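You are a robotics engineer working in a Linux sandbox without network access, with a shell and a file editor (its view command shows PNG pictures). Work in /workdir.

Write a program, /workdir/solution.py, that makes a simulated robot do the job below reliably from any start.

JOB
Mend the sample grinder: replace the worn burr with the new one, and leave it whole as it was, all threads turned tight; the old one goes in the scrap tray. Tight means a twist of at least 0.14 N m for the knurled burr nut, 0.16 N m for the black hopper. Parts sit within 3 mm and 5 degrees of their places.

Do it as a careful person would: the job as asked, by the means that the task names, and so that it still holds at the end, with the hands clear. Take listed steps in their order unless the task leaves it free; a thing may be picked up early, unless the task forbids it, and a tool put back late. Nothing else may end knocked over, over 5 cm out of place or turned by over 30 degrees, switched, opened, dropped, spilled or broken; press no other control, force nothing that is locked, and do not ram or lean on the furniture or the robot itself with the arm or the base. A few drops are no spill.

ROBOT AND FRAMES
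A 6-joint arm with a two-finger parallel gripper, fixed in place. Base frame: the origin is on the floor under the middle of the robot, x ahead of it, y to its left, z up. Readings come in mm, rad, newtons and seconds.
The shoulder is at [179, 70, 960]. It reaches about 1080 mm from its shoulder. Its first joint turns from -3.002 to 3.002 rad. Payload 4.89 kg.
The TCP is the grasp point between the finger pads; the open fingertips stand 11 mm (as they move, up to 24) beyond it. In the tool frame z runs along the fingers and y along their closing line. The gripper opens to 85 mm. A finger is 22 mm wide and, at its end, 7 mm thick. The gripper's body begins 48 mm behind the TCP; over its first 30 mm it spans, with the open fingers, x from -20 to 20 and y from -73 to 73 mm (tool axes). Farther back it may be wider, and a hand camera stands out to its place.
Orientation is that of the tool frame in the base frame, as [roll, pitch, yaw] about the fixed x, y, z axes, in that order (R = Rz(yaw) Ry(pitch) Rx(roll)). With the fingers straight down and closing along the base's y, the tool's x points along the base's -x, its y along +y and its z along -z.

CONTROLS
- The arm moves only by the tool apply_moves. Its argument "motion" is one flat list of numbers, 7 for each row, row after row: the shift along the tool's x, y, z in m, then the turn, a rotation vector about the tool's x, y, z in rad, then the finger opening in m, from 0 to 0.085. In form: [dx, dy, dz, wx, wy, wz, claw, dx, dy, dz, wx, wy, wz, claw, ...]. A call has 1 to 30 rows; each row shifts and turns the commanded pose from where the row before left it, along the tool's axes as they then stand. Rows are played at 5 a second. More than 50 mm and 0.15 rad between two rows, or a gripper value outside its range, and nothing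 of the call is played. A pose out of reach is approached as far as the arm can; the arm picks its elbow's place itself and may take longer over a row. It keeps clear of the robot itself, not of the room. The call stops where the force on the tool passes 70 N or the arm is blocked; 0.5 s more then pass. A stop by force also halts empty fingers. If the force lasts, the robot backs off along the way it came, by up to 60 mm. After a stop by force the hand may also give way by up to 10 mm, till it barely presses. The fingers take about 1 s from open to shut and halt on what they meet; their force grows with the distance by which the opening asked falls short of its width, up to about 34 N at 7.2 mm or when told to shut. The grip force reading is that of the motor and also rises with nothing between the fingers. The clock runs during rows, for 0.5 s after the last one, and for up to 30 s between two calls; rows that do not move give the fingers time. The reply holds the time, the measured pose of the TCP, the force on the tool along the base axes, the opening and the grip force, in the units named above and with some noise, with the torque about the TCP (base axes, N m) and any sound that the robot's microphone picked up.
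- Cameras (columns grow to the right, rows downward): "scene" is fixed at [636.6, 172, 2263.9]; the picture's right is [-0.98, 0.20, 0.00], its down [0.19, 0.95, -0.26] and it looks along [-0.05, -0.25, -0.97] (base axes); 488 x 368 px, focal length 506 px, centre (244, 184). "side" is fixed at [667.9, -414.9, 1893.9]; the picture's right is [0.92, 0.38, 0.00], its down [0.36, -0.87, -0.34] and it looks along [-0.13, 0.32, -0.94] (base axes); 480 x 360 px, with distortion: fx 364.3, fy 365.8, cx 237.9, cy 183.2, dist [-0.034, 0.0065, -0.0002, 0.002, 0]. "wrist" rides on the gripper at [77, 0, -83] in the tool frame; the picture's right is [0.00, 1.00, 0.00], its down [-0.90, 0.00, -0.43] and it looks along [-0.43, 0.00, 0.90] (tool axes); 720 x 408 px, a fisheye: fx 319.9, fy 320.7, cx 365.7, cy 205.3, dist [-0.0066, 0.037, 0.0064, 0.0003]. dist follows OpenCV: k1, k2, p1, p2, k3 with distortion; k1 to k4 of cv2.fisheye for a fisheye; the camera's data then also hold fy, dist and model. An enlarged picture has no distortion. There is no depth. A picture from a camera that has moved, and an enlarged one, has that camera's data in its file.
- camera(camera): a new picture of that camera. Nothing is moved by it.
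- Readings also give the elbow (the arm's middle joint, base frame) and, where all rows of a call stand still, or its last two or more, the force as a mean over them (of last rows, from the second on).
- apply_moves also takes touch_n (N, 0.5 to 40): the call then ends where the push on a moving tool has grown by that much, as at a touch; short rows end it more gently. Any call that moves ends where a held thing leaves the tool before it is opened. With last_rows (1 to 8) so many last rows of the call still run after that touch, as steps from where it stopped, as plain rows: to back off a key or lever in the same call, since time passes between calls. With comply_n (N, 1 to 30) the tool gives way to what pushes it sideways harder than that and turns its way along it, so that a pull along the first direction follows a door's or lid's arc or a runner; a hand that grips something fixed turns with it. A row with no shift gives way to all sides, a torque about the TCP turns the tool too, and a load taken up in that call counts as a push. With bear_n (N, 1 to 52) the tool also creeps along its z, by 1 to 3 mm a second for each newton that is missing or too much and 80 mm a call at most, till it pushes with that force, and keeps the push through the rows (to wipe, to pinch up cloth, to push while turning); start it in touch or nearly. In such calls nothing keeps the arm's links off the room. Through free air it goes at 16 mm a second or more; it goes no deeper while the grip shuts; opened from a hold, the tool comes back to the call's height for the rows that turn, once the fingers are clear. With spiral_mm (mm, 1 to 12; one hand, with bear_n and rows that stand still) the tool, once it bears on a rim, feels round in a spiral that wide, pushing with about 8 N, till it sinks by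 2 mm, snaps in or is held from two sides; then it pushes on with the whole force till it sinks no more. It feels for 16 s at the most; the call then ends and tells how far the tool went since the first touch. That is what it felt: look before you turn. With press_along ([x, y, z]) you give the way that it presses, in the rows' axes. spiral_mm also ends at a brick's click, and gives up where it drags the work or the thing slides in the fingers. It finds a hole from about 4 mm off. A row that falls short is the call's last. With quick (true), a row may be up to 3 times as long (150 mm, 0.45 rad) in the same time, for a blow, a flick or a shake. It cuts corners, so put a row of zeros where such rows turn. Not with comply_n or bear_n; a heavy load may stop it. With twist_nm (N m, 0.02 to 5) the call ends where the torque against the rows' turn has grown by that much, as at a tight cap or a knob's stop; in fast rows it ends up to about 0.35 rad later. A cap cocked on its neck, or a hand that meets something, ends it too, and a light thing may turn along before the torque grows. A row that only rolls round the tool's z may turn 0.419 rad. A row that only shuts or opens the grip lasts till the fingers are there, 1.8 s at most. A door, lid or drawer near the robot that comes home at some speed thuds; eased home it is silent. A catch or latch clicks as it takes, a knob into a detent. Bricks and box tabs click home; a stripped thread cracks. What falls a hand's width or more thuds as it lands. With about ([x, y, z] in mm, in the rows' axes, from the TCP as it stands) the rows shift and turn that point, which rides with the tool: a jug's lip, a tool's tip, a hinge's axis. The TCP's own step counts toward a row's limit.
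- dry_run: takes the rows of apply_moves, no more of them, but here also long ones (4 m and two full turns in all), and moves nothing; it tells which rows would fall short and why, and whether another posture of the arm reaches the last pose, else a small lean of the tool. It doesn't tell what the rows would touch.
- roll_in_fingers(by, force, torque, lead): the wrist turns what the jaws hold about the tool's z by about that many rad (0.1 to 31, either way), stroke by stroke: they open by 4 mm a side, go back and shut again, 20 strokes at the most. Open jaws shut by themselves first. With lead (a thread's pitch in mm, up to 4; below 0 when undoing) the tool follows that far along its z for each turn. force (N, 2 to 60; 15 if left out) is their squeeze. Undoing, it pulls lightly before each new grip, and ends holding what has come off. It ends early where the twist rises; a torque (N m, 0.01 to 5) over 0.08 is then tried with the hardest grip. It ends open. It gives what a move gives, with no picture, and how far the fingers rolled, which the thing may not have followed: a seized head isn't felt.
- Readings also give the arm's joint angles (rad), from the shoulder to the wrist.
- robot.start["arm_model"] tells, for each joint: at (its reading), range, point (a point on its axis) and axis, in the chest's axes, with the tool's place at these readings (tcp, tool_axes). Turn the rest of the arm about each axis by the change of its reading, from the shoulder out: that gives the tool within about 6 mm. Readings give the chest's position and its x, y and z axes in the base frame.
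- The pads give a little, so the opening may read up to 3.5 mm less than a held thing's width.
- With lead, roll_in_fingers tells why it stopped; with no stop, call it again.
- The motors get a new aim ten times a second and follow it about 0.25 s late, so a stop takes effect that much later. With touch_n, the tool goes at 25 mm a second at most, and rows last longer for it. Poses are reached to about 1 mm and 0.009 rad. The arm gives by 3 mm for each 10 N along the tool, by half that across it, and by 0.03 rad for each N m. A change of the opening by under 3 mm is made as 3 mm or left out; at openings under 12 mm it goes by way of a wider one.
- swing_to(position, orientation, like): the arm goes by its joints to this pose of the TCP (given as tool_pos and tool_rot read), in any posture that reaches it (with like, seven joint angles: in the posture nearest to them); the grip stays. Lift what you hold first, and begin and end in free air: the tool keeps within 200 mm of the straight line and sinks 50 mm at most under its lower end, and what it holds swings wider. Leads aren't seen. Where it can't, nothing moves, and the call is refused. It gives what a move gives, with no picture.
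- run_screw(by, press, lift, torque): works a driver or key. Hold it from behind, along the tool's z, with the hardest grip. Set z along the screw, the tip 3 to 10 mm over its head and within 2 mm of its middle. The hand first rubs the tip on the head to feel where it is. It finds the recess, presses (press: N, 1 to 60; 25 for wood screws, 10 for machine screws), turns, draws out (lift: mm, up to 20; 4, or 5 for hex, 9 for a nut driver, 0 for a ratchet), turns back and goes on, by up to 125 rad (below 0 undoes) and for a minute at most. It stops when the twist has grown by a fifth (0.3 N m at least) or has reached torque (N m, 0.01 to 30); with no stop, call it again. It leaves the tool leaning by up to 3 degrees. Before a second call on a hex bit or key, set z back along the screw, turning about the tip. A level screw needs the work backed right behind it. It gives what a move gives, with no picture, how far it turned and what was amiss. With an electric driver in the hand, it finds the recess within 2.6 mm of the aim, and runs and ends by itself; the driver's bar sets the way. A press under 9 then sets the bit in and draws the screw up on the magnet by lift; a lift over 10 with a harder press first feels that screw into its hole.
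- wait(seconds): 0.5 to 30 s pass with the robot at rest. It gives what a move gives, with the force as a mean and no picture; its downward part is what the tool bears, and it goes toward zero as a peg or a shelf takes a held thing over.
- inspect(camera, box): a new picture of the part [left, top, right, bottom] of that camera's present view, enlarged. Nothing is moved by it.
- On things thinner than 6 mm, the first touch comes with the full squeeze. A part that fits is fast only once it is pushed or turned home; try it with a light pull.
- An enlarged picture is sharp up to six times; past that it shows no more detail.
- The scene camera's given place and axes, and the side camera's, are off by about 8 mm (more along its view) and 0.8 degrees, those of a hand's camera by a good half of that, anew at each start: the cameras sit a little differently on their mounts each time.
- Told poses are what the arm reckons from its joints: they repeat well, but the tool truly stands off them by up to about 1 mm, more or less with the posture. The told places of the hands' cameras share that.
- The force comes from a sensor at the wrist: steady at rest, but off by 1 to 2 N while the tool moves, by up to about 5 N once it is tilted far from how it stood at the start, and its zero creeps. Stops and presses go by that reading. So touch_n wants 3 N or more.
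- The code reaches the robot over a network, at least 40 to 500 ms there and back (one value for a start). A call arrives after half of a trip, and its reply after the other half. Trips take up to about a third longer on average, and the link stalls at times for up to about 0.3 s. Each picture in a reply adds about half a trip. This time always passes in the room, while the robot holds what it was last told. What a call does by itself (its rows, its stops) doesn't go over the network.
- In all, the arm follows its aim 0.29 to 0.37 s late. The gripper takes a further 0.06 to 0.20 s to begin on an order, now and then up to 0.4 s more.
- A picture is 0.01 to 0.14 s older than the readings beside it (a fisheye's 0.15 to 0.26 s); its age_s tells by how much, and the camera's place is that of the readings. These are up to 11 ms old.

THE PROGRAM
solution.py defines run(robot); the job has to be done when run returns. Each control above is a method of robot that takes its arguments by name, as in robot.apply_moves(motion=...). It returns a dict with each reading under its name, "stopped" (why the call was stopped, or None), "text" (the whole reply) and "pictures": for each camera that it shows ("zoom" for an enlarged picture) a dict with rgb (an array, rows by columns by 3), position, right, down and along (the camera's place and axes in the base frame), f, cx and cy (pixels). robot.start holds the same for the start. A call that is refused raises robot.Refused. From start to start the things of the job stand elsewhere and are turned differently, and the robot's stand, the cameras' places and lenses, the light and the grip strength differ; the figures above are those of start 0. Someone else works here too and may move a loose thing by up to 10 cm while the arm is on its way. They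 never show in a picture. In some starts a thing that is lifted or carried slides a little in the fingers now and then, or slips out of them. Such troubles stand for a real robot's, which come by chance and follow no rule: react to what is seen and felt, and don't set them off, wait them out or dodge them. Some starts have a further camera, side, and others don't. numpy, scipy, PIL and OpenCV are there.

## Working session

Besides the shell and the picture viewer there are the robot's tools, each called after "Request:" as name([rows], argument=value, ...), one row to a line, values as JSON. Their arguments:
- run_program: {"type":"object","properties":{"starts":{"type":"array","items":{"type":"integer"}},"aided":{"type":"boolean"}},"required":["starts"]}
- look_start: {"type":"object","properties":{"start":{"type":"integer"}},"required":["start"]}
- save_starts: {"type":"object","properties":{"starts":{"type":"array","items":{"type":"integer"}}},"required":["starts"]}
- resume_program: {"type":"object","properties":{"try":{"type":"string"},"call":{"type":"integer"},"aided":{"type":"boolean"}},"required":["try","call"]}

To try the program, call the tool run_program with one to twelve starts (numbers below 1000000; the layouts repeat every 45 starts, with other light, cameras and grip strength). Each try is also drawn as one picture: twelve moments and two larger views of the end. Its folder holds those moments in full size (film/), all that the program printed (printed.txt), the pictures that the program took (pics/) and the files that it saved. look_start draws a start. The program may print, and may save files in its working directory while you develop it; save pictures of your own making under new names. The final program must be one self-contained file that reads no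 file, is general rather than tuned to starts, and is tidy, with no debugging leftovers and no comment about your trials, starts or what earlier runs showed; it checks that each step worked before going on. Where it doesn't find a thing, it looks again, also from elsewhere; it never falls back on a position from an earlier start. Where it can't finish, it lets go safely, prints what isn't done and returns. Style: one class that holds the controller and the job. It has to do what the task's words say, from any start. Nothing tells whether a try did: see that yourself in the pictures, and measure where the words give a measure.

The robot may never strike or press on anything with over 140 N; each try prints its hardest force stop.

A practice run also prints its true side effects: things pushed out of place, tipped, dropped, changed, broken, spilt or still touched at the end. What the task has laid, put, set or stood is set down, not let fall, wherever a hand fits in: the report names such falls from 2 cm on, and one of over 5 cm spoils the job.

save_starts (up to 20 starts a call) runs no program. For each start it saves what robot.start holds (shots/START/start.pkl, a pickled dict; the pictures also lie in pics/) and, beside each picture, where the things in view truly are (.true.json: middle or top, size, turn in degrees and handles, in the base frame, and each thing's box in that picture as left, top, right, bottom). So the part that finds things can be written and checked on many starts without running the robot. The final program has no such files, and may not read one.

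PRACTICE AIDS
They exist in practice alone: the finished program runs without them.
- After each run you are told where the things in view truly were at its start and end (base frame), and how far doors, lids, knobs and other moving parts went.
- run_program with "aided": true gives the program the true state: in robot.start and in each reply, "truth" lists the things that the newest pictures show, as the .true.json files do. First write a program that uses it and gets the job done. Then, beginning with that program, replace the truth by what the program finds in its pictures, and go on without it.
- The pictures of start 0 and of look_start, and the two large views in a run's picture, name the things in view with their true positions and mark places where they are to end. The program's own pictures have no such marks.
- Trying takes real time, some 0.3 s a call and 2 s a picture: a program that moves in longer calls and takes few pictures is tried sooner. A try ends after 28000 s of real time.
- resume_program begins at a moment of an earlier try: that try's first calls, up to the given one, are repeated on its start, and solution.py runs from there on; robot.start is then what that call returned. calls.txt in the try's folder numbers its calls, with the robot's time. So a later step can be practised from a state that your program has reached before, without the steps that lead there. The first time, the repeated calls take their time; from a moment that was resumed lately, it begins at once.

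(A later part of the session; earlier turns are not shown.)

```bash
cd /workdir && sed -n 830,1200p dev/main.py
```

```text
        wood = self.woodiness(views, points)
        edges = [self.seen_edges(view, points) for view in views]

        def rate(axes, x, y):
            x, y = np.abs(x) - TRAY.length / 2, np.abs(y) - TRAY.width / 2
            outside = np.maximum(x, y)
            rim = np.exp(-.5 * (outside / 2.5) ** 2)
            pattern = rim / rim.sum() * np.sign(x - y) * complex(*axes[:2, 0]) ** 2
            outline = np.sort([self.agreement(layer, pattern) for layer in edges], 0)[-2:].mean(0)
            return outline + .4 * (self.mean_over(wood, np.abs(outside - 10) < 6) - self.mean_over(wood, outside < 0))

        tray = self.match_pattern(points, 85, np.arange(0, np.pi, .1), rate)
        self.note('tray', tray.score)
        return tray if tray.score > .86 else None

    def spot_card(self, views):
        """The front edge of the instruction card, which stands like a tent and faces the grinder."""
        points = self.grid(self.axis, 480, 6)
        wood = self.woodiness(views, points)
        bright = np.max([self.hue(rgb)[..., 2] * seen for rgb, seen in (self.sample(view, points) for view in views)], 0)
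        paper = ((1 - wood) * np.clip(2.5 * (bright - self.wood[2]) + 1.5, 0, 1)).astype(np.float32)

        def rate(axes, x, y):
            along, behind, _ = np.moveaxis((self.axis - points) @ axes, -1, 0)
            middle, ends = np.abs(x) <= 205, np.abs(np.abs(x) - 230) <= 15
            score = (self.mean_over(wood, middle & (np.abs(y + 10) <= 10))
                     + self.mean_over(paper, middle & (np.abs(y - 10) <= 10))
                     + self.mean_over(paper, middle & (np.abs(y - 60) <= 40)) / 2
                     - self.mean_over(paper, ends & (np.abs(y - 10) <= 10)) / 3)
            return score * (np.abs(along) < 260) * (behind < -50)

        card = self.match_pattern(points, 260, np.arange(0, 2 * np.pi, .04), rate)
        return card if card.score > 1.2 else None

    def spot_loose(self, views, name):
        """Likely feet of a part anywhere on the bench: where two views show its face at the same place."""
        part = PARTS[name]
        points = self.grid(self.on_bench(self.axis, part.height), 480, 1.3)
        score = np.sort([self.roundness(view, part.radii, points) for view in views], 0)[-2:].mean(0)
        return [self.on_bench(point) for point in self.peaks(score * self.accessible(points), points, 4, 30, .45)]

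    def accessible(self, points):
        """Which points are within reach on the bench, and neither under the card nor behind it."""
        free = (np.linalg.norm((points - self.base)[..., :2], axis=-1) < 1000) & (self.inland(points) > -15)
        if self.card is not None:
            along, behind, _ = np.moveaxis((points - self.card.centre) @ self.card.axes, -1, 0)
            free &= behind < np.where(np.abs(along) < 215, 0, 70)
        return free

    def inland(self, points):
        """How far points are from the edge of the bench."""
        return -(points[..., :2] @ self.chart.edges[:, :2].T + self.chart.edges[:, 2]).max(-1)

    def vacant(self, points, name, margin):
        """Which points are not taken by another part that is known to be on the bench."""
        free = np.ones(points.shape[:-1], bool)
        for other, foot in self.places.items():
            if other != name:
                free &= np.linalg.norm((points - foot)[..., :2], axis=-1) > PARTS[other].outer + margin
        return free

    def survey(self, stations):
        """Plain pictures of the bench from high up; a station is an offset from the grinder and a twist."""
        views = []
        for x, y, twist in stations:
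            self.travel(*self.vantage(self.axis + [x, y, 0], twist, (20, 0, 340)))
            views.append(self.snapshot())
        return views

    def chart_bench(self, views):
        """Map the bench's edges, and how far each point is from anything that is not bare wood."""
        points = self.grid(self.axis, 480, 4)
        _, patches = cv2.connectedComponents((cv2.medianBlur(self.woodiness(views, points), 3) > .95).astype(np.uint8))
        bare = (patches > 0) & (np.bincount(patches.ravel())[patches] > 900)
        room = 4 * cv2.distanceTransform(np.pad(bare, 1).astype(np.uint8), cv2.DIST_L2, 5)[1:-1, 1:-1]
        corners = [points[room > 20][:, None] + self.circle(20, 0), self.axis + self.circle(60, 0)]
        if self.card is not None:
            corners.append(self.card.centre + [[-200, 400, 0], [200, 400, 0]] @ self.card.axes.T)
        outline = ConvexHull(np.vstack([group.reshape(-1, 3) for group in corners])[:, :2])
        self.chart = Record(points=points[::3, ::3].reshape(-1, 3), room=room[::3, ::3].ravel(), edges=outline.equations)

    def wide_survey(self):
        return self.survey([(-150, 120, -1.5), (-150, -40, 1.), (180, -40, 1.), (180, 120, -1.5)])

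    def find_tray(self):
        """Look at the tray where it was, and over the whole bench if it is not there."""
        for attempt, twist in enumerate((0., 1.3, -1.3, 0.)):
            if self.tray is None or attempt >= 2:
                self.tray = self.spot_tray(self.wide_survey(), self.axis, 420) or self.tray
            if self.tray is not None:
                self.travel(*self.vantage(self.tray.centre, twist, (25, 0, 170)))
                tray = self.spot_tray([self.snapshot()], self.tray.centre, 130)
                if tray is not None:
                    self.tray = tray
                    return
        raise RuntimeError('the scrap tray was not found')

    def look_for(self, name, near):
        """Look from above for a part that stands on the bench near a place. Returns its foot and normal, or None."""
        self.travel(*self.vantage(self.on_bench(near, PARTS[name].height), 0., (20, 0, 160)))
        for guess in self.spot_faces(self.snapshot(), name, self.on_bench(near), 130):
            sight = self.measure(name, guess) if self.accessible(guess) else None
            if sight is not None and -8 < sight.foot[2] - self.bench < 13:
                return Record(foot=self.standing(name, sight), normal=UP)
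        return None

    def standing(self, name, sight):
        """A measured part's foot: on the bench, unless it is clearly on top of something."""
        height = sight.foot[2] - self.bench
        return self.levelled(name, sight, height if height > 5 else 0)

    def locate(self, name):
        """A loose part's foot and normal: sought where it was, where the bench has changed, then anywhere."""
        def places():
            if name in self.places:
                yield self.places[name]
            yield from self.changes(name)
            yield from self.spot_loose(self.wide_survey(), name)

        for place in places():
            lie = self.look_for(name, place)
            if name in self.fallen and lie is not None:
                lie = self.examine(name, lie.foot)
            lie = lie or self.examine(name, place)
            if lie is not None:
                if name == 'nut' and lie.normal @ self.nut_normal < 0:
                    lie = self.reverse(name, lie)
                self.places[name] = np.r_[self.middle(name, lie)[:2], lie.foot[2]]
                return lie
        raise InterruptedError(f'the {name} was not found on the bench')

    def find_loose(self, name):
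        """Find a part on the bench, and stand it up if it has toppled."""
        for _ in range(6):
            self.claw = 85.
            lie = self.locate(name)
            if lie.normal[2] > .95:
                return
            self.turn_over(name, lie)
        raise InterruptedError(f'the {name} does not stand up')

    def room(self, name, points):
        """How far a part at each point would be from the tray, the grinder and the other parts."""
        room = self.off_tray(points) - 8
        for x, y, radius, height in self.obstacles(name):
            room = np.minimum(room, np.hypot(points[..., 0] - x, points[..., 1] - y) - radius - .15 * height)
        return room - PARTS[name].outer

    def free_spots(self, name):
        """Places to put a part aside, the best first: roomy, near the grinder and far from the bench's edges."""
        points = self.chart.points
        room = np.minimum(self.chart.room - PARTS[name].outer, self.room(name, points))
        reach = np.linalg.norm((points - self.base)[:, :2], axis=1)
        score = (np.minimum(room, 40) - .15 * np.linalg.norm(points - self.axis, axis=1)
                 + .3 * np.minimum(self.inland(points), 260) - .3 * np.maximum(reach - 740, 0))
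        score[(room < 5) | (reach > 820) | ~self.accessible(points)] = -np.inf
        spots = self.peaks(score, points, 14, 30, -np.inf)
        if not spots:
            raise RuntimeError(f'there is no room for the {name}')
        merit = [score[np.linalg.norm(points - spot, axis=1).argmin()] - np.sqrt(self.best_grasp(name, spot, 0., (0,))[0])
                 for spot in spots]
        return [spots[index] for index in np.argsort(merit)[::-1]]

    def rule_out(self, spot):
        self.chart.room[np.linalg.norm(self.chart.points - spot, axis=1) < 50] = 0

    def find_spot(self, name):
        """Reserve for a part a spot that is seen to be bare."""
        for least in (.6, .2):
            for spot in self.free_spots(name)[:4]:
                self.travel(*self.vantage(spot, 0., (70, 0, 170)))
                bare = self.woodiness([self.snapshot()], self.grid(spot, PARTS[name].outer + 10, 2), glare=.4)
                self.note('bare', np.percentile(cv2.blur(bare, (9, 9)), 2))
                if np.percentile(cv2.blur(bare, (9, 9)), 2) > least:
                    self.spots[name] = spot
                    return
        raise RuntimeError(f'there is no free place for the {name}')

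    # ---- The grinder

    def spot_grinders(self, view):
        """Likely places of the grinder: a dark hopper on a light body over a dark plate."""
        origin, axes = self.camera_pose(view)
        points = self.grid(origin + axes[2] * (self.bench - origin[2]) / axes[2, 2], 500, 6)
        level = cv2.GaussianBlur(np.log(view['rgb'].mean(-1) + 2), (0, 0), .7)
        low, high = np.percentile(level, [3, 97])
        view = dict(view, level=np.clip((level - low) / (high - low), 0, 1).astype(np.float32))
        toward = self.unit((origin - points) * [1, 1, 0])

        def light(offsets):
            return np.array([self.sample(view, points + offset, 'level')[0] for offset in offsets])

        hopper = light(np.vstack([self.circle(22, height) for height in (150, 185, 218)])).mean(0)
        body = light([47 * (np.cos(angle) * toward + np.sin(angle) * np.cross(UP, toward)) + height * UP
                      for angle in np.linspace(-1.4, 1.4, 7) for height in (105, 125)]).mean(0)
        rim = light(self.circle(88, 8, 24))
        plate = np.mean([np.roll(rim, shift, 0) for shift in (-2, -1, 1, 2)], 0).min(0)
        score = (1.5 * body - hopper - .5 * plate) * self.sample(view, points + 130 * UP)[1]
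        score[np.linalg.norm(points - self.base, axis=-1) > 950] = 0
        return self.peaks(score, points, 2, 70, .5)

    def find_grinder(self):
        """Find the grinder with the fixed cameras and confirm it by the nut inside the hopper."""
        nut = PARTS['nut']
        cameras = [camera for camera in ('scene', 'side') if camera in self.robot.start['pictures']]
        self.rise(max(self.bench + 340 - self.aim[0][2], 0), 40)
        for twist in (0., 1.5, -1.5):
            for camera in cameras + ['wrist']:
                for place in self.spot_grinders(self.snapshot(camera)):
                    self.travel(*self.vantage(self.on_bench(place, nut.seat), twist, (65, 0, 175)))
                    for guess in self.spot_faces(self.snapshot(), 'nut', self.on_bench(place, nut.seat), 70):
                        sight = self.measure('nut', guess, lifts=range(-45, 46, 15))
                        if sight is not None and abs(sight.foot[2] - guess[2]) < 60:
                            self.bench = sight.foot[2] - nut.seat
                            self.axis = self.on_bench(sight.foot)
                            return
        raise RuntimeError('the grinder was not found')

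    def calibrate(self, sights, nut_top, certainty):
        """Solve for the wrist camera's true mount and the nut's place from several sights of the nut."""
        def misfit(state):
            errors = [state[:6] / [5, 5, 12, .01, .01, .01], [(state[8] - nut_top) / certainty, (state[9] - 1) / .01]]
            for view, seen in sights:
                origin, axes = self.camera_pose(view, state[:6])
                expected = axes @ (state[6:9] - origin)
                distance = np.linalg.norm(expected)
                errors += [(expected - self.unit(seen) * distance) / .15, [distance - state[9] * np.linalg.norm(seen)]]
            return np.concatenate(errors)

        start = np.r_[self.mount, self.axis[:2], nut_top, 1]
        state = least_squares(misfit, start, loss='soft_l1', f_scale=2, x_scale=[1, 1, 1, .005, .005, .005, 1, 1, 1, .01]).x
        self.mount = state[:6]
        self.bench = state[8] - PARTS['nut'].seat - PARTS['nut'].height
        self.axis = self.on_bench(state[6:9])
        return np.median(np.abs(misfit(state)[8:]))

    def study_grinder(self):
        """Circle over the grinder to calibrate the camera, and touch the hopper for the heights.

        Returns the plain pictures of the bench that were taken on the way.
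        """
        nut, hopper = PARTS['nut'], PARTS['hopper']
        sights, views = [], []
        self.claw = 85.
        for twist, in_tool in ((2.35, (40, 0, 185)), (.8, (60, 45, 185)), (-.8, (45, 0, 185)), (-2.35, (60, -45, 185)),
                               (-2.35, (35, 0, 95)), (-.8, (80, 0, 90)), (.8, (35, 0, 90))):
            foot = self.on_bench(self.axis, nut.seat)
            self.travel(*self.vantage(foot + nut.height * UP, twist, in_tool))
            if len(views) < 4:
                views.append(self.snapshot())
            sight = self.measure('nut', foot, 14, (-12, 0, 12))
            if sight is not None:
                sights.append((sight.view, self.camera_pose(sight.view)[1] @ (sight.centre - sight.origin)))
                self.calibrate(sights, foot[2] + nut.height, 15)
        if len(sights) < 5:
            raise InterruptedError('the nut was not seen from enough sides')
        rim = hopper.seat + hopper.height
        self.claw = 50.
        rotation = self.orient(self.heading(self.axis))
        self.travel(self.on_bench(self.axis, rim + 48), rotation)
        if not self.feel(self.on_bench(self.axis, rim - 10), rotation, 3.5):
            raise InterruptedError("the hopper's rim was not felt")
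        position, rotation = self.tool_pose()
        rim_height = position[2] - 20.7 * np.linalg.norm(rotation[2, 2]) - 11 * np.hypot(*rotation[:2, 2])
        self.rise(15)
        if self.calibrate(sights, rim_height - rim + nut.seat + nut.height, .2) > 2:
            raise InterruptedError('the sights of the nut do not agree')
        return views

    def look_at_grinder(self, twist=None):
        """Measure the grinder's axis afresh."""
        name = 'nut' if 'nut' in self.stack else 'neck'
        part = PARTS[name]
        distance = self.headroom() - part.seat
        first = self.twist() if twist is None else twist
        for twist, extra in ((first, 0), (first, 90), (first - np.copysign(1.6, first), 90)):
            foot = self.on_bench(self.axis, part.seat)
            self.travel(*self.vantage(foot, twist, (66, 0, distance + extra)))
            for guess in self.spot_faces(self.snapshot(), name, foot, 130) if extra else [foot]:
                sight = self.measure(name, guess)
                if sight is not None and abs(sight.foot[2] - foot[2]) < 12:
                    self.axis = self.on_bench(self.levelled(name, sight, part.seat))
                    return
        raise InterruptedError('the grinder was not seen')

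    def look_on_grinder(self, name):
        """The height of a part's foot if it is on the grinder's axis, else None; and whether it is home."""
        part = PARTS[name]
        foot = self.on_bench(self.axis, part.seat)
        top = max(self.stack_height(), part.seat + part.height + 12)
        wide, on_shaft = part.outer > 20, 'burr' in name
        first, height = self.twist(), None
        for twist in (first, first - np.copysign(1.4, first)):
            self.travel(*self.vantage(foot, twist, (30, 0, top - part.seat + 36)))
            sight = self.measure(name, foot, 2.5, free_tilt=wide, on_shaft=on_shaft)
            if (sight is not None and abs(sight.foot[2] - foot[2]) < (2.7 if wide else 6) and sight.normal[2] > np.cos(.06)
                    and np.linalg.norm((self.levelled(name, sight, part.seat) - foot)[:2]) < 2):
                return part.seat, True
            # The bare shaft's collar would pass for a burr that sits too high.
            sight = None if on_shaft else self.measure(name, foot, 10, (0, 6, 12, 24, 36), free_tilt=wide)
            if (sight is not None and -6 < sight.foot[2] - foot[2] < 60
                    and np.linalg.norm((sight.foot - foot)[:2]) < .4 * part.outer):
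                height = max(sight.foot[2] - self.bench, part.seat)
        return height, False

    # ---- Handling

    def grasp_pose(self, name, foot, twist, lean=0.):
        rotation = self.orient(self.heading(foot) + twist) @ Rotation.from_rotvec([0, lean, 0]).as_matrix()
        tips = foot + (PARTS[name].grip - 22 + 12 * abs(np.sin(lean))) * UP
        return tips - (22 - 8 * abs(np.sin(lean))) * rotation[:, 2], rotation

    def awkwardness(self, pose, claw, ignore):
        """The cost of a pose that is near the things around, folds the arm up, is out of reach or has failed before."""
        last, _, _, normal = self.wrist_joints(*pose)
        folded = min(np.hypot(*(last - self.base)[:2]) - 330, 0) ** 2 + 600 * (pose[1][:, 2] @ normal) ** 4
        failed = sum((pose[1][:, 1] @ rotation[:, 1]) ** 8 + np.exp(-4 * np.sum((pose[1] - rotation) ** 2))
                     for position, rotation in self.misses if np.linalg.norm(pose[0] - position) < 30)
        return (self.crowding(*pose, claw, ignore) + folded + 3000 * failed
                + 40000 * np.linalg.norm(self.within_reach(*pose)[1] - pose[1]))

    def best_grasp(self, name, foot, handy, leans=(0, .08, -.08, .16, -.16, .3, -.3)):
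        """The cost and the pose of the grasp that keeps best clear of the things around, with a twist near a handy one."""
        options = []
        for twist in np.linspace(-2.8, 2.8, 15):
            for lean in leans:
                pose = self.grasp_pose(name, foot, twist, lean)
                cost = self.awkwardness(pose, PARTS[name].width + 16, name)
                options.append((cost + 15 * (twist - handy) ** 2 + 3000 * abs(lean), pose))
        return min(options, key=lambda option: option[0])

    def take_hold(self, name, foot, normal=UP):
        """Note that a part in the given pose now goes with the tool."""
        position, rotation = self.tool_pose()
        rims = foot + self.rims(name, normal).reshape(-1, 3)
        self.held, self.hold = name, Record(foot=(foot - position) @ rotation, normal=normal @ rotation,
                                            rims=(rims - position) @ rotation)
        self.places.pop(name, None)
        self.stack.pop(name, None)
        self.fallen.discard(name)

    def look_in_hand(self):
        """Measure how the part really sits between the fingers, slid or tilted. Returns whether it was seen."""
        position, rotation = self.tool_pose()
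        foot, normal = position + rotation @ self.hold.foot, rotation @ self.hold.normal
        tilted = [Rotation.from_rotvec(angle * rotation[:, 1]).apply(normal) for angle in (0, .12, -.12, .24, -.24, .36, -.36)]
        sight = self.measure(self.held, foot, 6, range(6, -SLIDE - 2, -2), tilted, True)
        if sight is None:
            return False
        sight = self.measure(self.held, sight.foot, 4, (0,), [sight.normal], True) or sight
        # The distance is the least certain part of a sight, so a small change of height is hardly a slide.
        ray, sunk = sight.centre - sight.origin, foot[2] - sight.foot[2]
        self.take_hold(self.held, sight.foot + (abs(sunk) < 2) * .6 * sunk * ray / ray[2], sight.normal)
        return True

    def carry_pose(self, foot, twist):
        """The tool's pose that has the held part upright with its foot at the given place."""
        rotation = self.orient(self.heading(foot) + twist)
        rotation = Rotation.from_rotvec(self.swing(rotation @ self.hold.normal, UP)).as_matrix() @ rotation
        return foot - rotation @ self.hold.foot, rotation

    def held_foot(self):
        position, rotation = self.tool_pose()
        return position + rotation @ self.hold.foot

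    def grasp(self, name, position, rotation, distance, width=None):
        """Bring the open fingers around a loose part, feeling their way along the last stretch, and grip it."""
        while self.gaps(position - distance * rotation[:, 2], rotation, ignore=name).min() < 3 and distance < 220:
            distance += 20
        self.travel(position - distance * rotation[:, 2], rotation)
        try:
```

```bash
cd /workdir && sed -n 1200,1545p dev/main.py; cat mk.sh; cat dev/wrap.py
```

```text
        try:
            if self.feel(position, rotation, 5.) and np.linalg.norm(self.aim[0] - position) > 4:
                raise InterruptedError(f'the fingers met something on their way to the {name}')
            self.grip(name, width)
        except InterruptedError:
            self.misses.append((position, rotation))
            raise

    def pick(self, name):
        """Pick up a part from the bench."""
        part = PARTS[name]
        self.find_loose(name)
        foot = self.places[name]
        position, rotation = self.best_grasp(name, foot - part.sink * UP, (.8, -.8, 2., -2.)[self.retries % 4])[1]
        self.claw = min(part.width + 20, 85)
        distance = part.height - part.grip + part.sink + 38
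        self.travel(position - distance * rotation[:, 2], rotation)
        sight = self.measure(name, foot, 12)
        if sight is None:
            raise InterruptedError(f'the {name} is no longer where it was')
        self.places[name] = self.standing(name, sight)
        self.spots.setdefault(name, self.places[name])
        self.grasp(name, position + self.places[name] - foot, rotation, distance)
        self.take_hold(name, self.places[name])
        self.rise(20)

    def set_down(self, foot, twist, slack=7):
        """Lower the held part onto a level place and let go. Returns False if it lands on something else."""
        name = self.held
        self.travel(*self.carry_pose(foot + SLIDE * UP, twist))
        self.look_in_hand()
        touched = self.feel(*self.carry_pose(foot - 8 * UP, twist))
        if self.held_foot()[2] > foot[2] + slack:
            self.look_in_hand()
        landed = self.held_foot()
        if not touched or landed[2] > foot[2] + slack:
            self.rise(35)
            return False
        self.release(name)
        self.places[name] = np.r_[landed[:2], foot[2]]
        self.rise(PARTS[name].height - PARTS[name].grip + 40, 25)
        return True

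    def put_aside(self):
        """Stand the held part on its spot, or on another if that is taken."""
        name = self.held
        for slack in (7, 15, 40):
            if name not in self.spots:
                self.find_spot(name)
            spot = self.spots[name]
            pose = self.best_grasp(name, spot, self.twist(), (0,))[1]
            if self.set_down(spot, self.yaw_and_lean(*pose)[0] - self.heading(spot), slack):
                return
            self.rule_out(self.spots.pop(name))
        raise InterruptedError(f'the {name} could not be set down')

    def put_in_tray(self):
        foot = self.on_bench(self.tray.centre, TRAY.floor)
        twists = np.linspace(-2.4, 2.4, 17)
        poses = [self.within_reach(*self.carry_pose(foot, twist)) for twist in twists]
        costs = [self.crowding(*pose, 50) + 15 * (twist - self.twist()) ** 2 for twist, pose in zip(twists, poses)]
        if not self.set_down(foot, twists[np.argmin(costs)]):
            raise InterruptedError('the worn burr did not reach the floor of the tray')

    def lies_in_tray(self, name):
        self.claw = 85.
        self.find_tray()
        floor = self.on_bench(self.tray.centre, TRAY.floor)
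        sight = self.measure(name, floor, 45)
        lie = Record(foot=self.levelled(name, sight, TRAY.floor), normal=UP) if sight else self.examine(name, floor)
        if lie is None:
            return False
        middle = self.middle(name, lie)
        self.places[name] = self.on_bench(middle, TRAY.floor)
        return self.off_tray(middle) < -8 and middle[2] < floor[2] + 20

    # ---- Threads and fits

    def reach_for(self, name, twist):
        """Bring the open fingers around a part on the grinder and grip it."""
        part = PARTS[name]
        position, rotation = self.grasp_pose(name, self.on_bench(self.axis, self.stack[name]), twist)
        self.claw = part.width + 18
        self.travel(self.on_bench(position, self.stack_height() + 34), rotation)
        if self.feel(position, rotation, 5.) and self.aim[0][2] > position[2] + 3:
            raise InterruptedError(f'the fingers met something on their way to the {name}')
        self.grip(name)

    def wind_back(self, name, twist):
        """Let go of a part on its thread and turn the open fingers back, centred on the axis."""
        self.release(name)
        self.roll(self.twist() - twist)
        self.glide(self.grasp_pose(name, self.on_bench(self.axis, self.stack[name]), twist))

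    def regrip(self, name, twist):
        self.wind_back(name, twist)
        self.grip(name)

    def turn(self, name, angle, pace=.4, **options):
        """Turn a gripped part on its thread and keep track of its height. Returns the reason for a stop."""
        part = PARTS[name]
        before = self.twist()
        stopped = self.roll(angle, part.pitch, pace, **options)
        height = self.stack[name] + (self.twist() - before) * part.pitch / (2 * np.pi)
        self.stack[name] = np.clip(height, part.seat, part.seat + part.thread + .5)
        return stopped

    def unscrew(self, name):
        """Turn a gripped part until a light pull lifts it."""
        part = PARTS[name]
        for _ in range(int(part.thread / part.pitch * np.pi / STROKE) + 7):
            self.turn(name, -2 * STROKE, twist_nm=.45)
            if self.stack[name] > part.seat + part.thread and not self.feel(self.aim[0] + 7 * UP, self.aim[1], 5.):
                return
            self.regrip(name, -STROKE)
        raise InterruptedError(f'the {name} does not come off')

    def tighten(self, name):
        """Turn a seated part in small steps to its torque. Returns the most that two readings in a row showed."""
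        part = PARTS[name]
        self.wind_back(name, 1.)
        zero = np.mean([self.robot.wait(seconds=.5)['ft_torque'][2] for _ in range(3)])
        self.grip(name)
        last = reached = firm_steps = 0
        for _ in range(32):
            self.roll(np.clip(.75 * (part.torque - max(last, reached)), .03, .07))
            torque = self.reading['ft_torque'][2] - zero
            self.note('torque', torque)
            last, reached = torque, max(reached, min(last, torque))
            firm_steps += torque > part.tight + .04
            if reached >= part.torque or firm_steps > 6:
                break
        return reached

    def screw_on(self, name):
        """Run a gripped part down its thread and tighten it. Fingers that slip early get further passes."""
        part = PARTS[name]
        torques = []
        for _ in range(int(part.thread / part.pitch * np.pi / STROKE) + 7):
            near = self.stack[name] - part.seat < part.pitch + 1
            if self.turn(name, self.twist() + STROKE, .15 if near else .35, twist_nm=.08):
                self.note('stop at', self.stack[name] - part.seat)
                if self.stack[name] - part.seat > 2.5:
                    self.regrip(name, 1.)
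                    if self.turn(name, 1., .08, twist_nm=.1):
                        raise InterruptedError(f'the {name} binds before it is home')
                else:
                    torques.append(self.tighten(name))
                    if max(torques) >= part.tight + .045 * (len(torques) < 3):
                        return
            self.regrip(name, STROKE)
        raise InterruptedError(f'the {name} does not come tight')

    def insert(self, name, twist):
        """Lower the held part over the shaft until it rests on its seat or on the start of its thread."""
        part = PARTS[name]
        position, rotation = self.carry_pose(self.on_bench(self.axis, part.seat - 4), twist)
        self.glide(self.carry_pose(self.on_bench(self.axis, self.stack_height() + 4), twist), pace=5., rest=1)
        searches = 0
        for _ in range(14):
            before = self.held_foot()[2]
            self.feel(position, rotation)
            if self.held_foot()[2] < self.bench + part.seat + part.thread + part.sink + 1.8:
                return
            if before - self.held_foot()[2] < .7:
                searches += 1
                if searches > 2:
                    break
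                self.play(self.pause(4), bear_n=8, spiral_mm=2 * searches + 1)
                self.aim = self.tool_pose()[0], self.aim[1]
            position = np.r_[(self.tool_pose()[0] + .12 * np.array(self.reading['contact_force']))[:2], position[2]]
        raise InterruptedError(f'the {name} does not go on')

    # ---- The job

    def prepare(self):
        """Find the grinder, the tray, the new burr and room to put parts aside."""
        self.find_grinder()
        views = self.study_grinder()
        self.claw = 85.
        views += self.survey([(170, 60, 0.), (-130, 90, 0.)])
        self.first_views = views
        self.wood = np.median([self.wood_colour(view) for view in views], 0)
        self.card = self.spot_card(views) or self.spot_card(views + self.wide_survey())
        self.tray = self.spot_tray(views, self.axis, 420)
        self.chart_bench(views)
        if self.tray is None:
            self.find_tray()
        for place in self.spot_loose(views, 'new burr'):
            lie = self.look_for('new burr', place)
            if lie is not None:
                self.places['new burr'] = lie.foot
                return
        self.find_loose('new burr')

    def lift_off(self, name):
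        """Take a part off the grinder."""
        part = PARTS[name]
        twist = -STROKE if part.thread else 0.
        self.look_at_grinder(twist)
        try:
            self.reach_for(name, twist)
            if part.thread:
                self.unscrew(name)
        except InterruptedError:
            self.lose(name, self.axis)
            raise
        self.take_hold(name, self.tool_pose()[0] - part.grip * UP)
        self.rise(max(self.bench + self.stack_height() + SLIDE - self.held_foot()[2], 3), 10)

    def search_grinder(self, name):
        """See whether a lost part sits on the grinder's axis, and take it down if it lies there in another way."""
        self.claw = 85.
        height, _ = self.look_on_grinder(name)
        lie = self.examine(name, self.axis, range(132, 183, 3)) if height is None else None
        if lie is not None and lie.normal[2] ** 2 > .95 and np.hypot(*(lie.foot - self.axis)[:2]) < 4:
            if lie.normal[2] > 0 or name == 'nut':
                height = max(self.middle(name, lie)[2] - PARTS[name].height / 2 - self.bench, PARTS[name].seat)
        if height is not None:
            self.stack[name] = height
            del self.places[name]
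        elif lie is not None:
            self.turn_over(name, lie)

    def fetch(self, name):
        """Get a part into the hand from wherever it is."""
        if self.held and self.held_askew():
            self.lay_down()
        if name in self.places and self.at_grinder(self.places[name]):
            self.search_grinder(name)
        if name in self.stack:
            self.lift_off(name)
        elif self.held != name:
            self.pick(name)
        if name == 'nut':
            self.nut_normal = UP

    def remove(self, name):
        if name not in self.spots:
            self.find_spot(name)
        self.fetch(name)
        self.put_aside()

    def discard(self, name):
        if name in self.places and self.lies_in_tray(name):
            return
        self.find_tray()
        self.fetch(name)
        self.put_in_tray()
        if not self.lies_in_tray(name):
            raise InterruptedError(f'the {name} was not seen in the tray')

    def held_within(self, offset, tilt):
        """Whether the held part is no farther off the tool's axis and tilted no more than given."""
        x, y, z = self.hold.foot
        return np.hypot(x, y) < offset and -self.hold.normal[2] > np.cos(tilt) and -6 < z - PARTS[self.held].grip < 9

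    def held_askew(self):
        return -self.hold.normal[2] < np.cos(.4)

    def fit(self, name):
        part = PARTS[name]
        if self.held or not self.retries:
            self.look_at_grinder()
        self.fetch(name)
        twist = max(self.twist(), 0.) if part.thread else self.twist()
        self.travel(*self.carry_pose(self.on_bench(self.axis, self.stack_height() + SLIDE), twist))
        if not (self.look_in_hand() and self.held_within(9, .3)):
            self.put_aside()
            raise InterruptedError(f'the {name} sat badly in the fingers')
        self.insert(name, twist)
        if name == 'nut' and self.held_foot()[2] < self.bench + part.seat + 3:
            # Both ends of the nut look alike, but only its foot takes the thread.
            self.rise(24, 8)
            self.nut_normal = -UP
            self.put_aside()
            raise InterruptedError('the nut is upside down')
        self.stack[name] = self.held_foot()[2] - self.bench
        centred = self.held_within(1.3, .025)
        self.held = None
        if part.thread:
            if not centred:
                self.regrip(name, STROKE)
            self.screw_on(name)
        elif part.sink:
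            self.rise(max(self.bench + part.seat + part.grip + .5 - self.aim[0][2], 0))
        self.release(name)
        self.rise(45, 20)
        height, home = self.look_on_grinder(name)
        if height is None:
            self.lose(name, self.axis)
        else:
            self.stack[name] = height
        if not home:
            raise InterruptedError(f'the {name} does not sit well')

    def clear_hand(self):
        """After a mishap, open empty fingers and lift the tool clear."""
        if not self.held:
            self.set_claw(min(self.reading['opening'] + 20, 85))
        self.rise(max(self.bench + self.headroom() - self.aim[0][2], 5))

    def let_go(self):
        """Leave a held part on the bench, or else on whatever is below it, and lift the open hand clear."""
        with suppress(*self.troubles):
            if self.held:
                self.clear_hand()
                self.lay_down() if self.held_askew() else self.put_aside()
        with suppress(*self.troubles):
            if self.held:
                self.feel(self.on_bench(self.aim[0]), self.aim[1])
                self.release(self.held)
        with suppress(*self.troubles):
            self.clear_hand()

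    def attempt(self, step, *arguments):
        for self.retries in range(ATTEMPTS):
            try:
                if self.retries:
                    self.clear_hand()
                return step(*arguments)
            except InterruptedError as trouble:
                print(f'Setback: {trouble}.')
        raise RuntimeError('a step failed again and again')

    def run(self):
        steps = [('find the things', self.prepare)]
        steps += [(f'take off the {name}', self.remove, name) for name in ('hopper', 'ring', 'nut')]
        steps += [('put the worn burr in the tray', self.discard, 'worn burr')]
        steps += [(f'fit the {name}', self.fit, name) for name in ('new burr', 'nut', 'ring', 'hopper')]
        steps += [('check the tray', self.discard, 'worn burr')]
        try:
            while steps:
                self.attempt(*steps[0][1:])
                steps.pop(0)
            print('The grinder is mended.')
        except self.troubles as trouble:
            print(f'Giving up: {trouble}. Not done: {", ".join(step[0] for step in steps)}.')
        self.let_go()


def run(robot):
    GrinderMender(robot).run()
#!/bin/bash
cd /workdir; cat dev/main.py dev/wrap.py $1 > solution.py; python3 -c "import ast;ast.parse(open('solution.py').read())"


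# ---------------- dev logging
import time, pickle
NAMES={'hopper':'black hopper','ring':'red cutting ring','nut':'knurled burr nut','worn burr':'worn burr','new burr':'new burr'}
f1=lambda v,n=1:'('+' '.join(f'{x:.{n}f}' for x in np.ravel(v))+')'
class Spy:
    def __init__(s,r): s.r=r; s.start=r.start; s.Refused=r.Refused; s.truth={}; s.n=0; s.t=0; s.log=open('log.txt','w'); s.keep(r.start)
    def keep(s,rep):
        s.t=rep.get('t',s.t)
        for t in rep.get('truth') or []:
            old=s.truth.get(t['name']); s.truth[t['name']]=t
        return rep
    def say(s,*a): print(f'{s.n:4d} {s.t:6.1f}',*a,file=s.log,flush=True)
    def __getattr__(s,k):
        def call(**kw):
            s.n+=1; rep=s.keep(getattr(s.r,k)(**kw))
            extra=[x for x in rep['text'].split('\n') if x.split(':')[0] not in ('t','tool_pos','tool_rot','contact_force','ft_torque','opening','grip_force','joint angles','elbow','chest position','chest axes','mean force',"joints allow a turn about the tool's z of")] if k=='apply_moves' else []
            extra=[x for x in extra if not x.startswith('stops so far')]
            if extra: s.say('   ~',{a:b for a,b in kw.items() if a!='motion'},' | '.join(extra).split('; the commanded')[0][:200].replace('the force on the tool changed by as much as was asked','touch'),'p',f1(rep['tool_pos']),'F',f1(rep['contact_force']),'op',rep['opening'])
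            return rep
        return call
class Dbg(GrinderMender):
    meas=[]
    def tr(s,name):
        t=s.robot.truth.get(NAMES.get(name,'red cutting ring' if 0 else ''))
        return t
    def note(s,name,*a):
        if len(a)<3: return s.robot.say('   .',name,f1(a,3))
        r,q,view,c,n=a; t=s.tr(name); e=''
        if t: e='err'+f1(c-PARTS[name].height/2*n-t['centre'])+f' truetilt {t["tilt"]}'
        elif s.axis is not None: e='vs axis'+f1(c-s.on_bench(s.axis,PARTS[name].seat+PARTS[name].height))
        col=''
        if s.wood is not None:
            h=s.hue(s.sample(view,c+s.circle(np.mean(PARTS[name].radii),0,24)[None])[0][0])-s.wood; col=f1(np.median(h,0)[:2],2)+str(s.colour_fits(view,name,c,n))
        s.meas.append(dict(n=s.robot.n,name=name,r=r,q=q,c=c,normal=n,pos=view['position'],f=view['f'],cx=view['cx'],truth=t,held=s.held,pose=s.tool_pose(),mount=s.mount,axis=s.axis,bench=s.bench,wood=s.wood)); pickle.dump(s.meas,open('meas.pkl','wb'))
        s.robot.say(f'   m {name} r={r:.2f} q={q:.2f} c={f1(c)} n={f1(np.degrees(n[:2]))}',e,col)
    def note_lie(s,name,near,floors,views,lie):
        t=s.tr(name); c=lie.foot+PARTS[name].height/2*lie.normal
        s.robot.say(f'   lie {name} score {lie.score:.2f} c={f1(c)} n={f1(lie.normal,2)} tilt {np.degrees(np.arccos(lie.normal[2])):.0f}',t and f'err {f1(c-t["centre"])} truetilt {t["tilt"]} yaw {t["yaw"]}')
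        pickle.dump(dict(name=name,near=near,floors=floors,views=slim(views),mount=s.mount,axis=s.axis,bench=s.bench,wood=s.wood,truth=t,lie=vars(lie)),open(f'lie{s.robot.n:04d}.pkl','wb'))
def slim(views): return [{k:(v.astype(np.uint8) if k=='rgb' else v) for k,v in w.items() if k!='tone'} for w in views]
def traced(k,after=None):
    def f(s,*a,**kw):
        s.robot.say('>',k,*[x if isinstance(x,str) else f1(x) for x in a if isinstance(x,(str,float,int,np.ndarray))])
        try: r=getattr(GrinderMender,k)(s,*a,**kw)
        except Exception as e:
            s.robot.say('!',k,repr(e)); raise
        if after: s.robot.say('<',k,after(s,r))
        return r
    setattr(Dbg,k,f)
for k in 'search_grinder lose remove discard turn_over shove lay_down changes find_spot fit pick put_aside put_in_tray set_down unscrew tighten screw_on find_loose wide_survey clear_hand'.split(): traced(k)
traced('study_grinder',lambda s,r:f'mount {f1(s.mount[:3])} {f1(np.degrees(s.mount[3:]),2)} axis {f1(s.axis)}')
traced('prepare',lambda s,r:f'card {s.card and (f1(s.card.centre),f1(s.card.axes[:2,1],2),round(float(s.card.score),2))} true {s.robot.truth.get("grinder leaflet",{}).get("centre")} tray {f1(s.tray.centre)} {s.tray.score:.2f} true {s.robot.truth.get("scrap",{}).get("top")}')
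traced('find_tray',lambda s,r:f'tray {f1(s.tray.centre)} {s.tray.score:.2f} true {s.robot.truth.get("scrap",{}).get("top")}')
traced('look_at_grinder',lambda s,r:f'axis {f1(s.axis)}')
traced('look_in_hand',lambda s,r:f'{r} foot {f1(s.hold.foot)} n {f1(np.degrees(s.hold.normal[:2]))}')
traced('insert',lambda s,r:f'foot-axis {f1(s.held_foot()-s.axis)} F {f1(s.reading["contact_force"])} aimerr {f1(s.tool_pose()[0]-s.aim[0])}')
def _roll(s,a,*b,**kw):
    r=GrinderMender.roll(s,a,*b,**kw)
    if kw: s.robot.say(f'   roll {a:.1f} p-axis {f1(s.tool_pose()[0]-s.axis)} F {f1(s.reading["contact_force"])} Tz {s.reading["ft_torque"][2]} op {s.reading["opening"]} gf {s.reading["grip_force"]}')
    return r
Dbg.roll=_roll
def _card(s,views):
    pickle.dump(dict(views=[{k:(v.astype(np.uint8) if k=='rgb' else v) for k,v in w.items() if k!='tone'} for w in views],mount=s.mount,axis=s.axis,bench=s.bench,truth=s.robot.truth),open('survey.pkl','wb'))
    return GrinderMender.spot_card(s,views)
Dbg.spot_card=_card
def run(robot):
    spy=Spy(robot); d=Dbg(spy); d.run(); import resource; spy.say('cpu',round(time.process_time()),'MB',resource.getrusage(0).ru_maxrss//1024)
```

```bash
cd /workdir && awk 'length>120{print NR": "length": "$0}' dev/main.py; grep -n "note" dev/main.py; cat dev/ed.py; python3 -m pyflakes dev/main.py 2>&1 | head
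```

```text
188: 121:         elbow = self.base + along * toward + np.sqrt(max(self.upper_arm ** 2 - along ** 2, 0)) * np.cross(toward, normal)
209: 123:         return np.sum(np.minimum(others - 25, 0) ** 2 + 40 * np.minimum(others - 3, 0) ** 2) + 100 * min(bench + 2, 0) ** 2
249: 127:             rotation = rotation @ Rotation.from_rotvec(.35 * Rotation.from_matrix(rotation.T @ turned).as_rotvec()).as_matrix()
303: 123:         """What is at stake on a route: the longer, the higher and the nearer to the bench's edge or the tray, the more."""
308: 131:         return np.sum(lengths * (falls ** 2 + 600) * np.exp(-self.inland(middles) / 120) * (1 + 3 * (self.off_tray(middles) < 25)))
364: 123:         return dict(self.make_view(self.robot.camera(camera=camera)['pictures'][camera], camera == 'wrist'), pose=self.aim)
369: 121:         lens = dict(self.lens, position=position + rotation @ self.lens['position'], axes=self.lens['axes'] @ rotation.T)
395: 122:         return np.stack([view['cx'] + view['f'] * scale * x, view['cy'] + view.get('fy', view['f']) * scale * y], -1) - .5
494: 123:             fit = least_squares(misfit, state[:free], loss='cauchy', f_scale=tolerance, x_scale=[1, 1, 1, .02, .02][:free])
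590: 124:             cv2.fillConvexPoly(canvas, cv2.convexHull((8 * pixels).astype(np.int32)), 50 + 50 * (index % 2), cv2.LINE_AA, 3)
605: 129:             middles = np.vstack([self.grid(foot + (floor + part.height / 2 * normal[2]) * UP, search, step) for floor in floors])
611: 123:                     return ((origin + rays * (points[0, 0, 2] - origin[2]) / rays[..., 2:] - points[0, 0]) / step)[..., :2]
614: 122:                 score = cv2.dilate(self.agreement(edges, pattern), np.ones((3, 3))) / np.sqrt(np.abs(pattern).sum() * 500)
633: 121:         return max((self.checked_ring(views, lie) if name == 'ring' else lie for lie in lies), key=lambda lie: lie.score)
701: 124:         waist = self.middle(name, lie) + max(part.height / 6, 11 - part.height / 2) * level * (part.thread > 0) * lie.normal
732: 121:                     rotation = self.orient(self.heading(middle) + twist) @ Rotation.from_rotvec([0, lean, 0]).as_matrix()
733: 135:                     poses = [(middle + (run - part.height / 2) * way + 16 * (-UP - rotation[:, 2]), rotation) for run in (-28, 25, 78)]
808: 132:             unlike = np.linalg.norm([np.maximum(paleness, 0) / .27, (red - yellow) / .25, np.minimum(bright + .7, 0) / .45], axis=0)
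820: 121:                 best = Record(score=score.max(), centre=points[np.unravel_index(score.argmax(), score.shape)], axes=axes)
849: 121:         bright = np.max([self.hue(rgb)[..., 2] * seen for rgb, seen in (self.sample(view, points) for view in views)], 0)
909: 121:         self.chart = Record(points=points[::3, ::3].reshape(-1, 3), room=room[::3, ::3].ravel(), edges=outline.equations)
989: 122:         merit = [score[np.linalg.norm(points - spot, axis=1).argmin()] - np.sqrt(self.best_grasp(name, spot, 0., (0,))[0])
1060: 124:         state = least_squares(misfit, start, loss='soft_l1', f_scale=2, x_scale=[1, 1, 1, .005, .005, .005, 1, 1, 1, .01]).x
1125: 123:             if (sight is not None and abs(sight.foot[2] - foot[2]) < (2.7 if wide else 6) and sight.normal[2] > np.cos(.06)
1152: 123:         """The cost and the pose of the grasp that keeps best clear of the things around, with a twist near a handy one."""
1175: 127:         tilted = [Rotation.from_rotvec(angle * rotation[:, 1]).apply(normal) for angle in (0, .12, -.12, .24, -.24, .36, -.36)]
540:        self.note(name, roundness, quality, view, centre, normal)
546:    def note(self, *a):
672:            self.note_lie(name, near, floors, views, lie)
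678:    def note_lie(self, *a):
842:        self.note('tray', tray.score)
1002:                self.note('bare', np.percentile(cv2.blur(bare, (9, 9)), 2))
1327:            self.note('torque', torque)
1341:                self.note('stop at', self.stack[name] - part.seat)
import re
class Ed:
    def __init__(s,f='/workdir/dev/main.py'): s.f=f; s.s=open(f).read()
    def rep(s,a,b,n=1):
        assert s.s.count(a)>=1 and (not n or s.s.count(a)==n),(a,s.s.count(a)); s.s=s.s.replace(a,b)
    def span(s,name):
        m=re.search(r'    def '+name+r'\(.*?(?=\n\n    (def |@|# ----)|\n\n\ndef run)',s.s,re.S); assert m,name; return m
    def method(s,name,body): m=s.span(name); s.s=s.s[:m.start()]+body.strip('\n')+s.s[m.end():]
    def after(s,name,body): m=s.span(name); s.s=s.s[:m.end()]+'\n\n'+body.strip('\n')+s.s[m.end():]
    def drop(s,name): m=s.span(name); s.s=s.s[:m.start()]+s.s[m.end()+2:]
    def save(s): open(s.f,'w').write(s.s)
python3.13: No module named pyflakes
```

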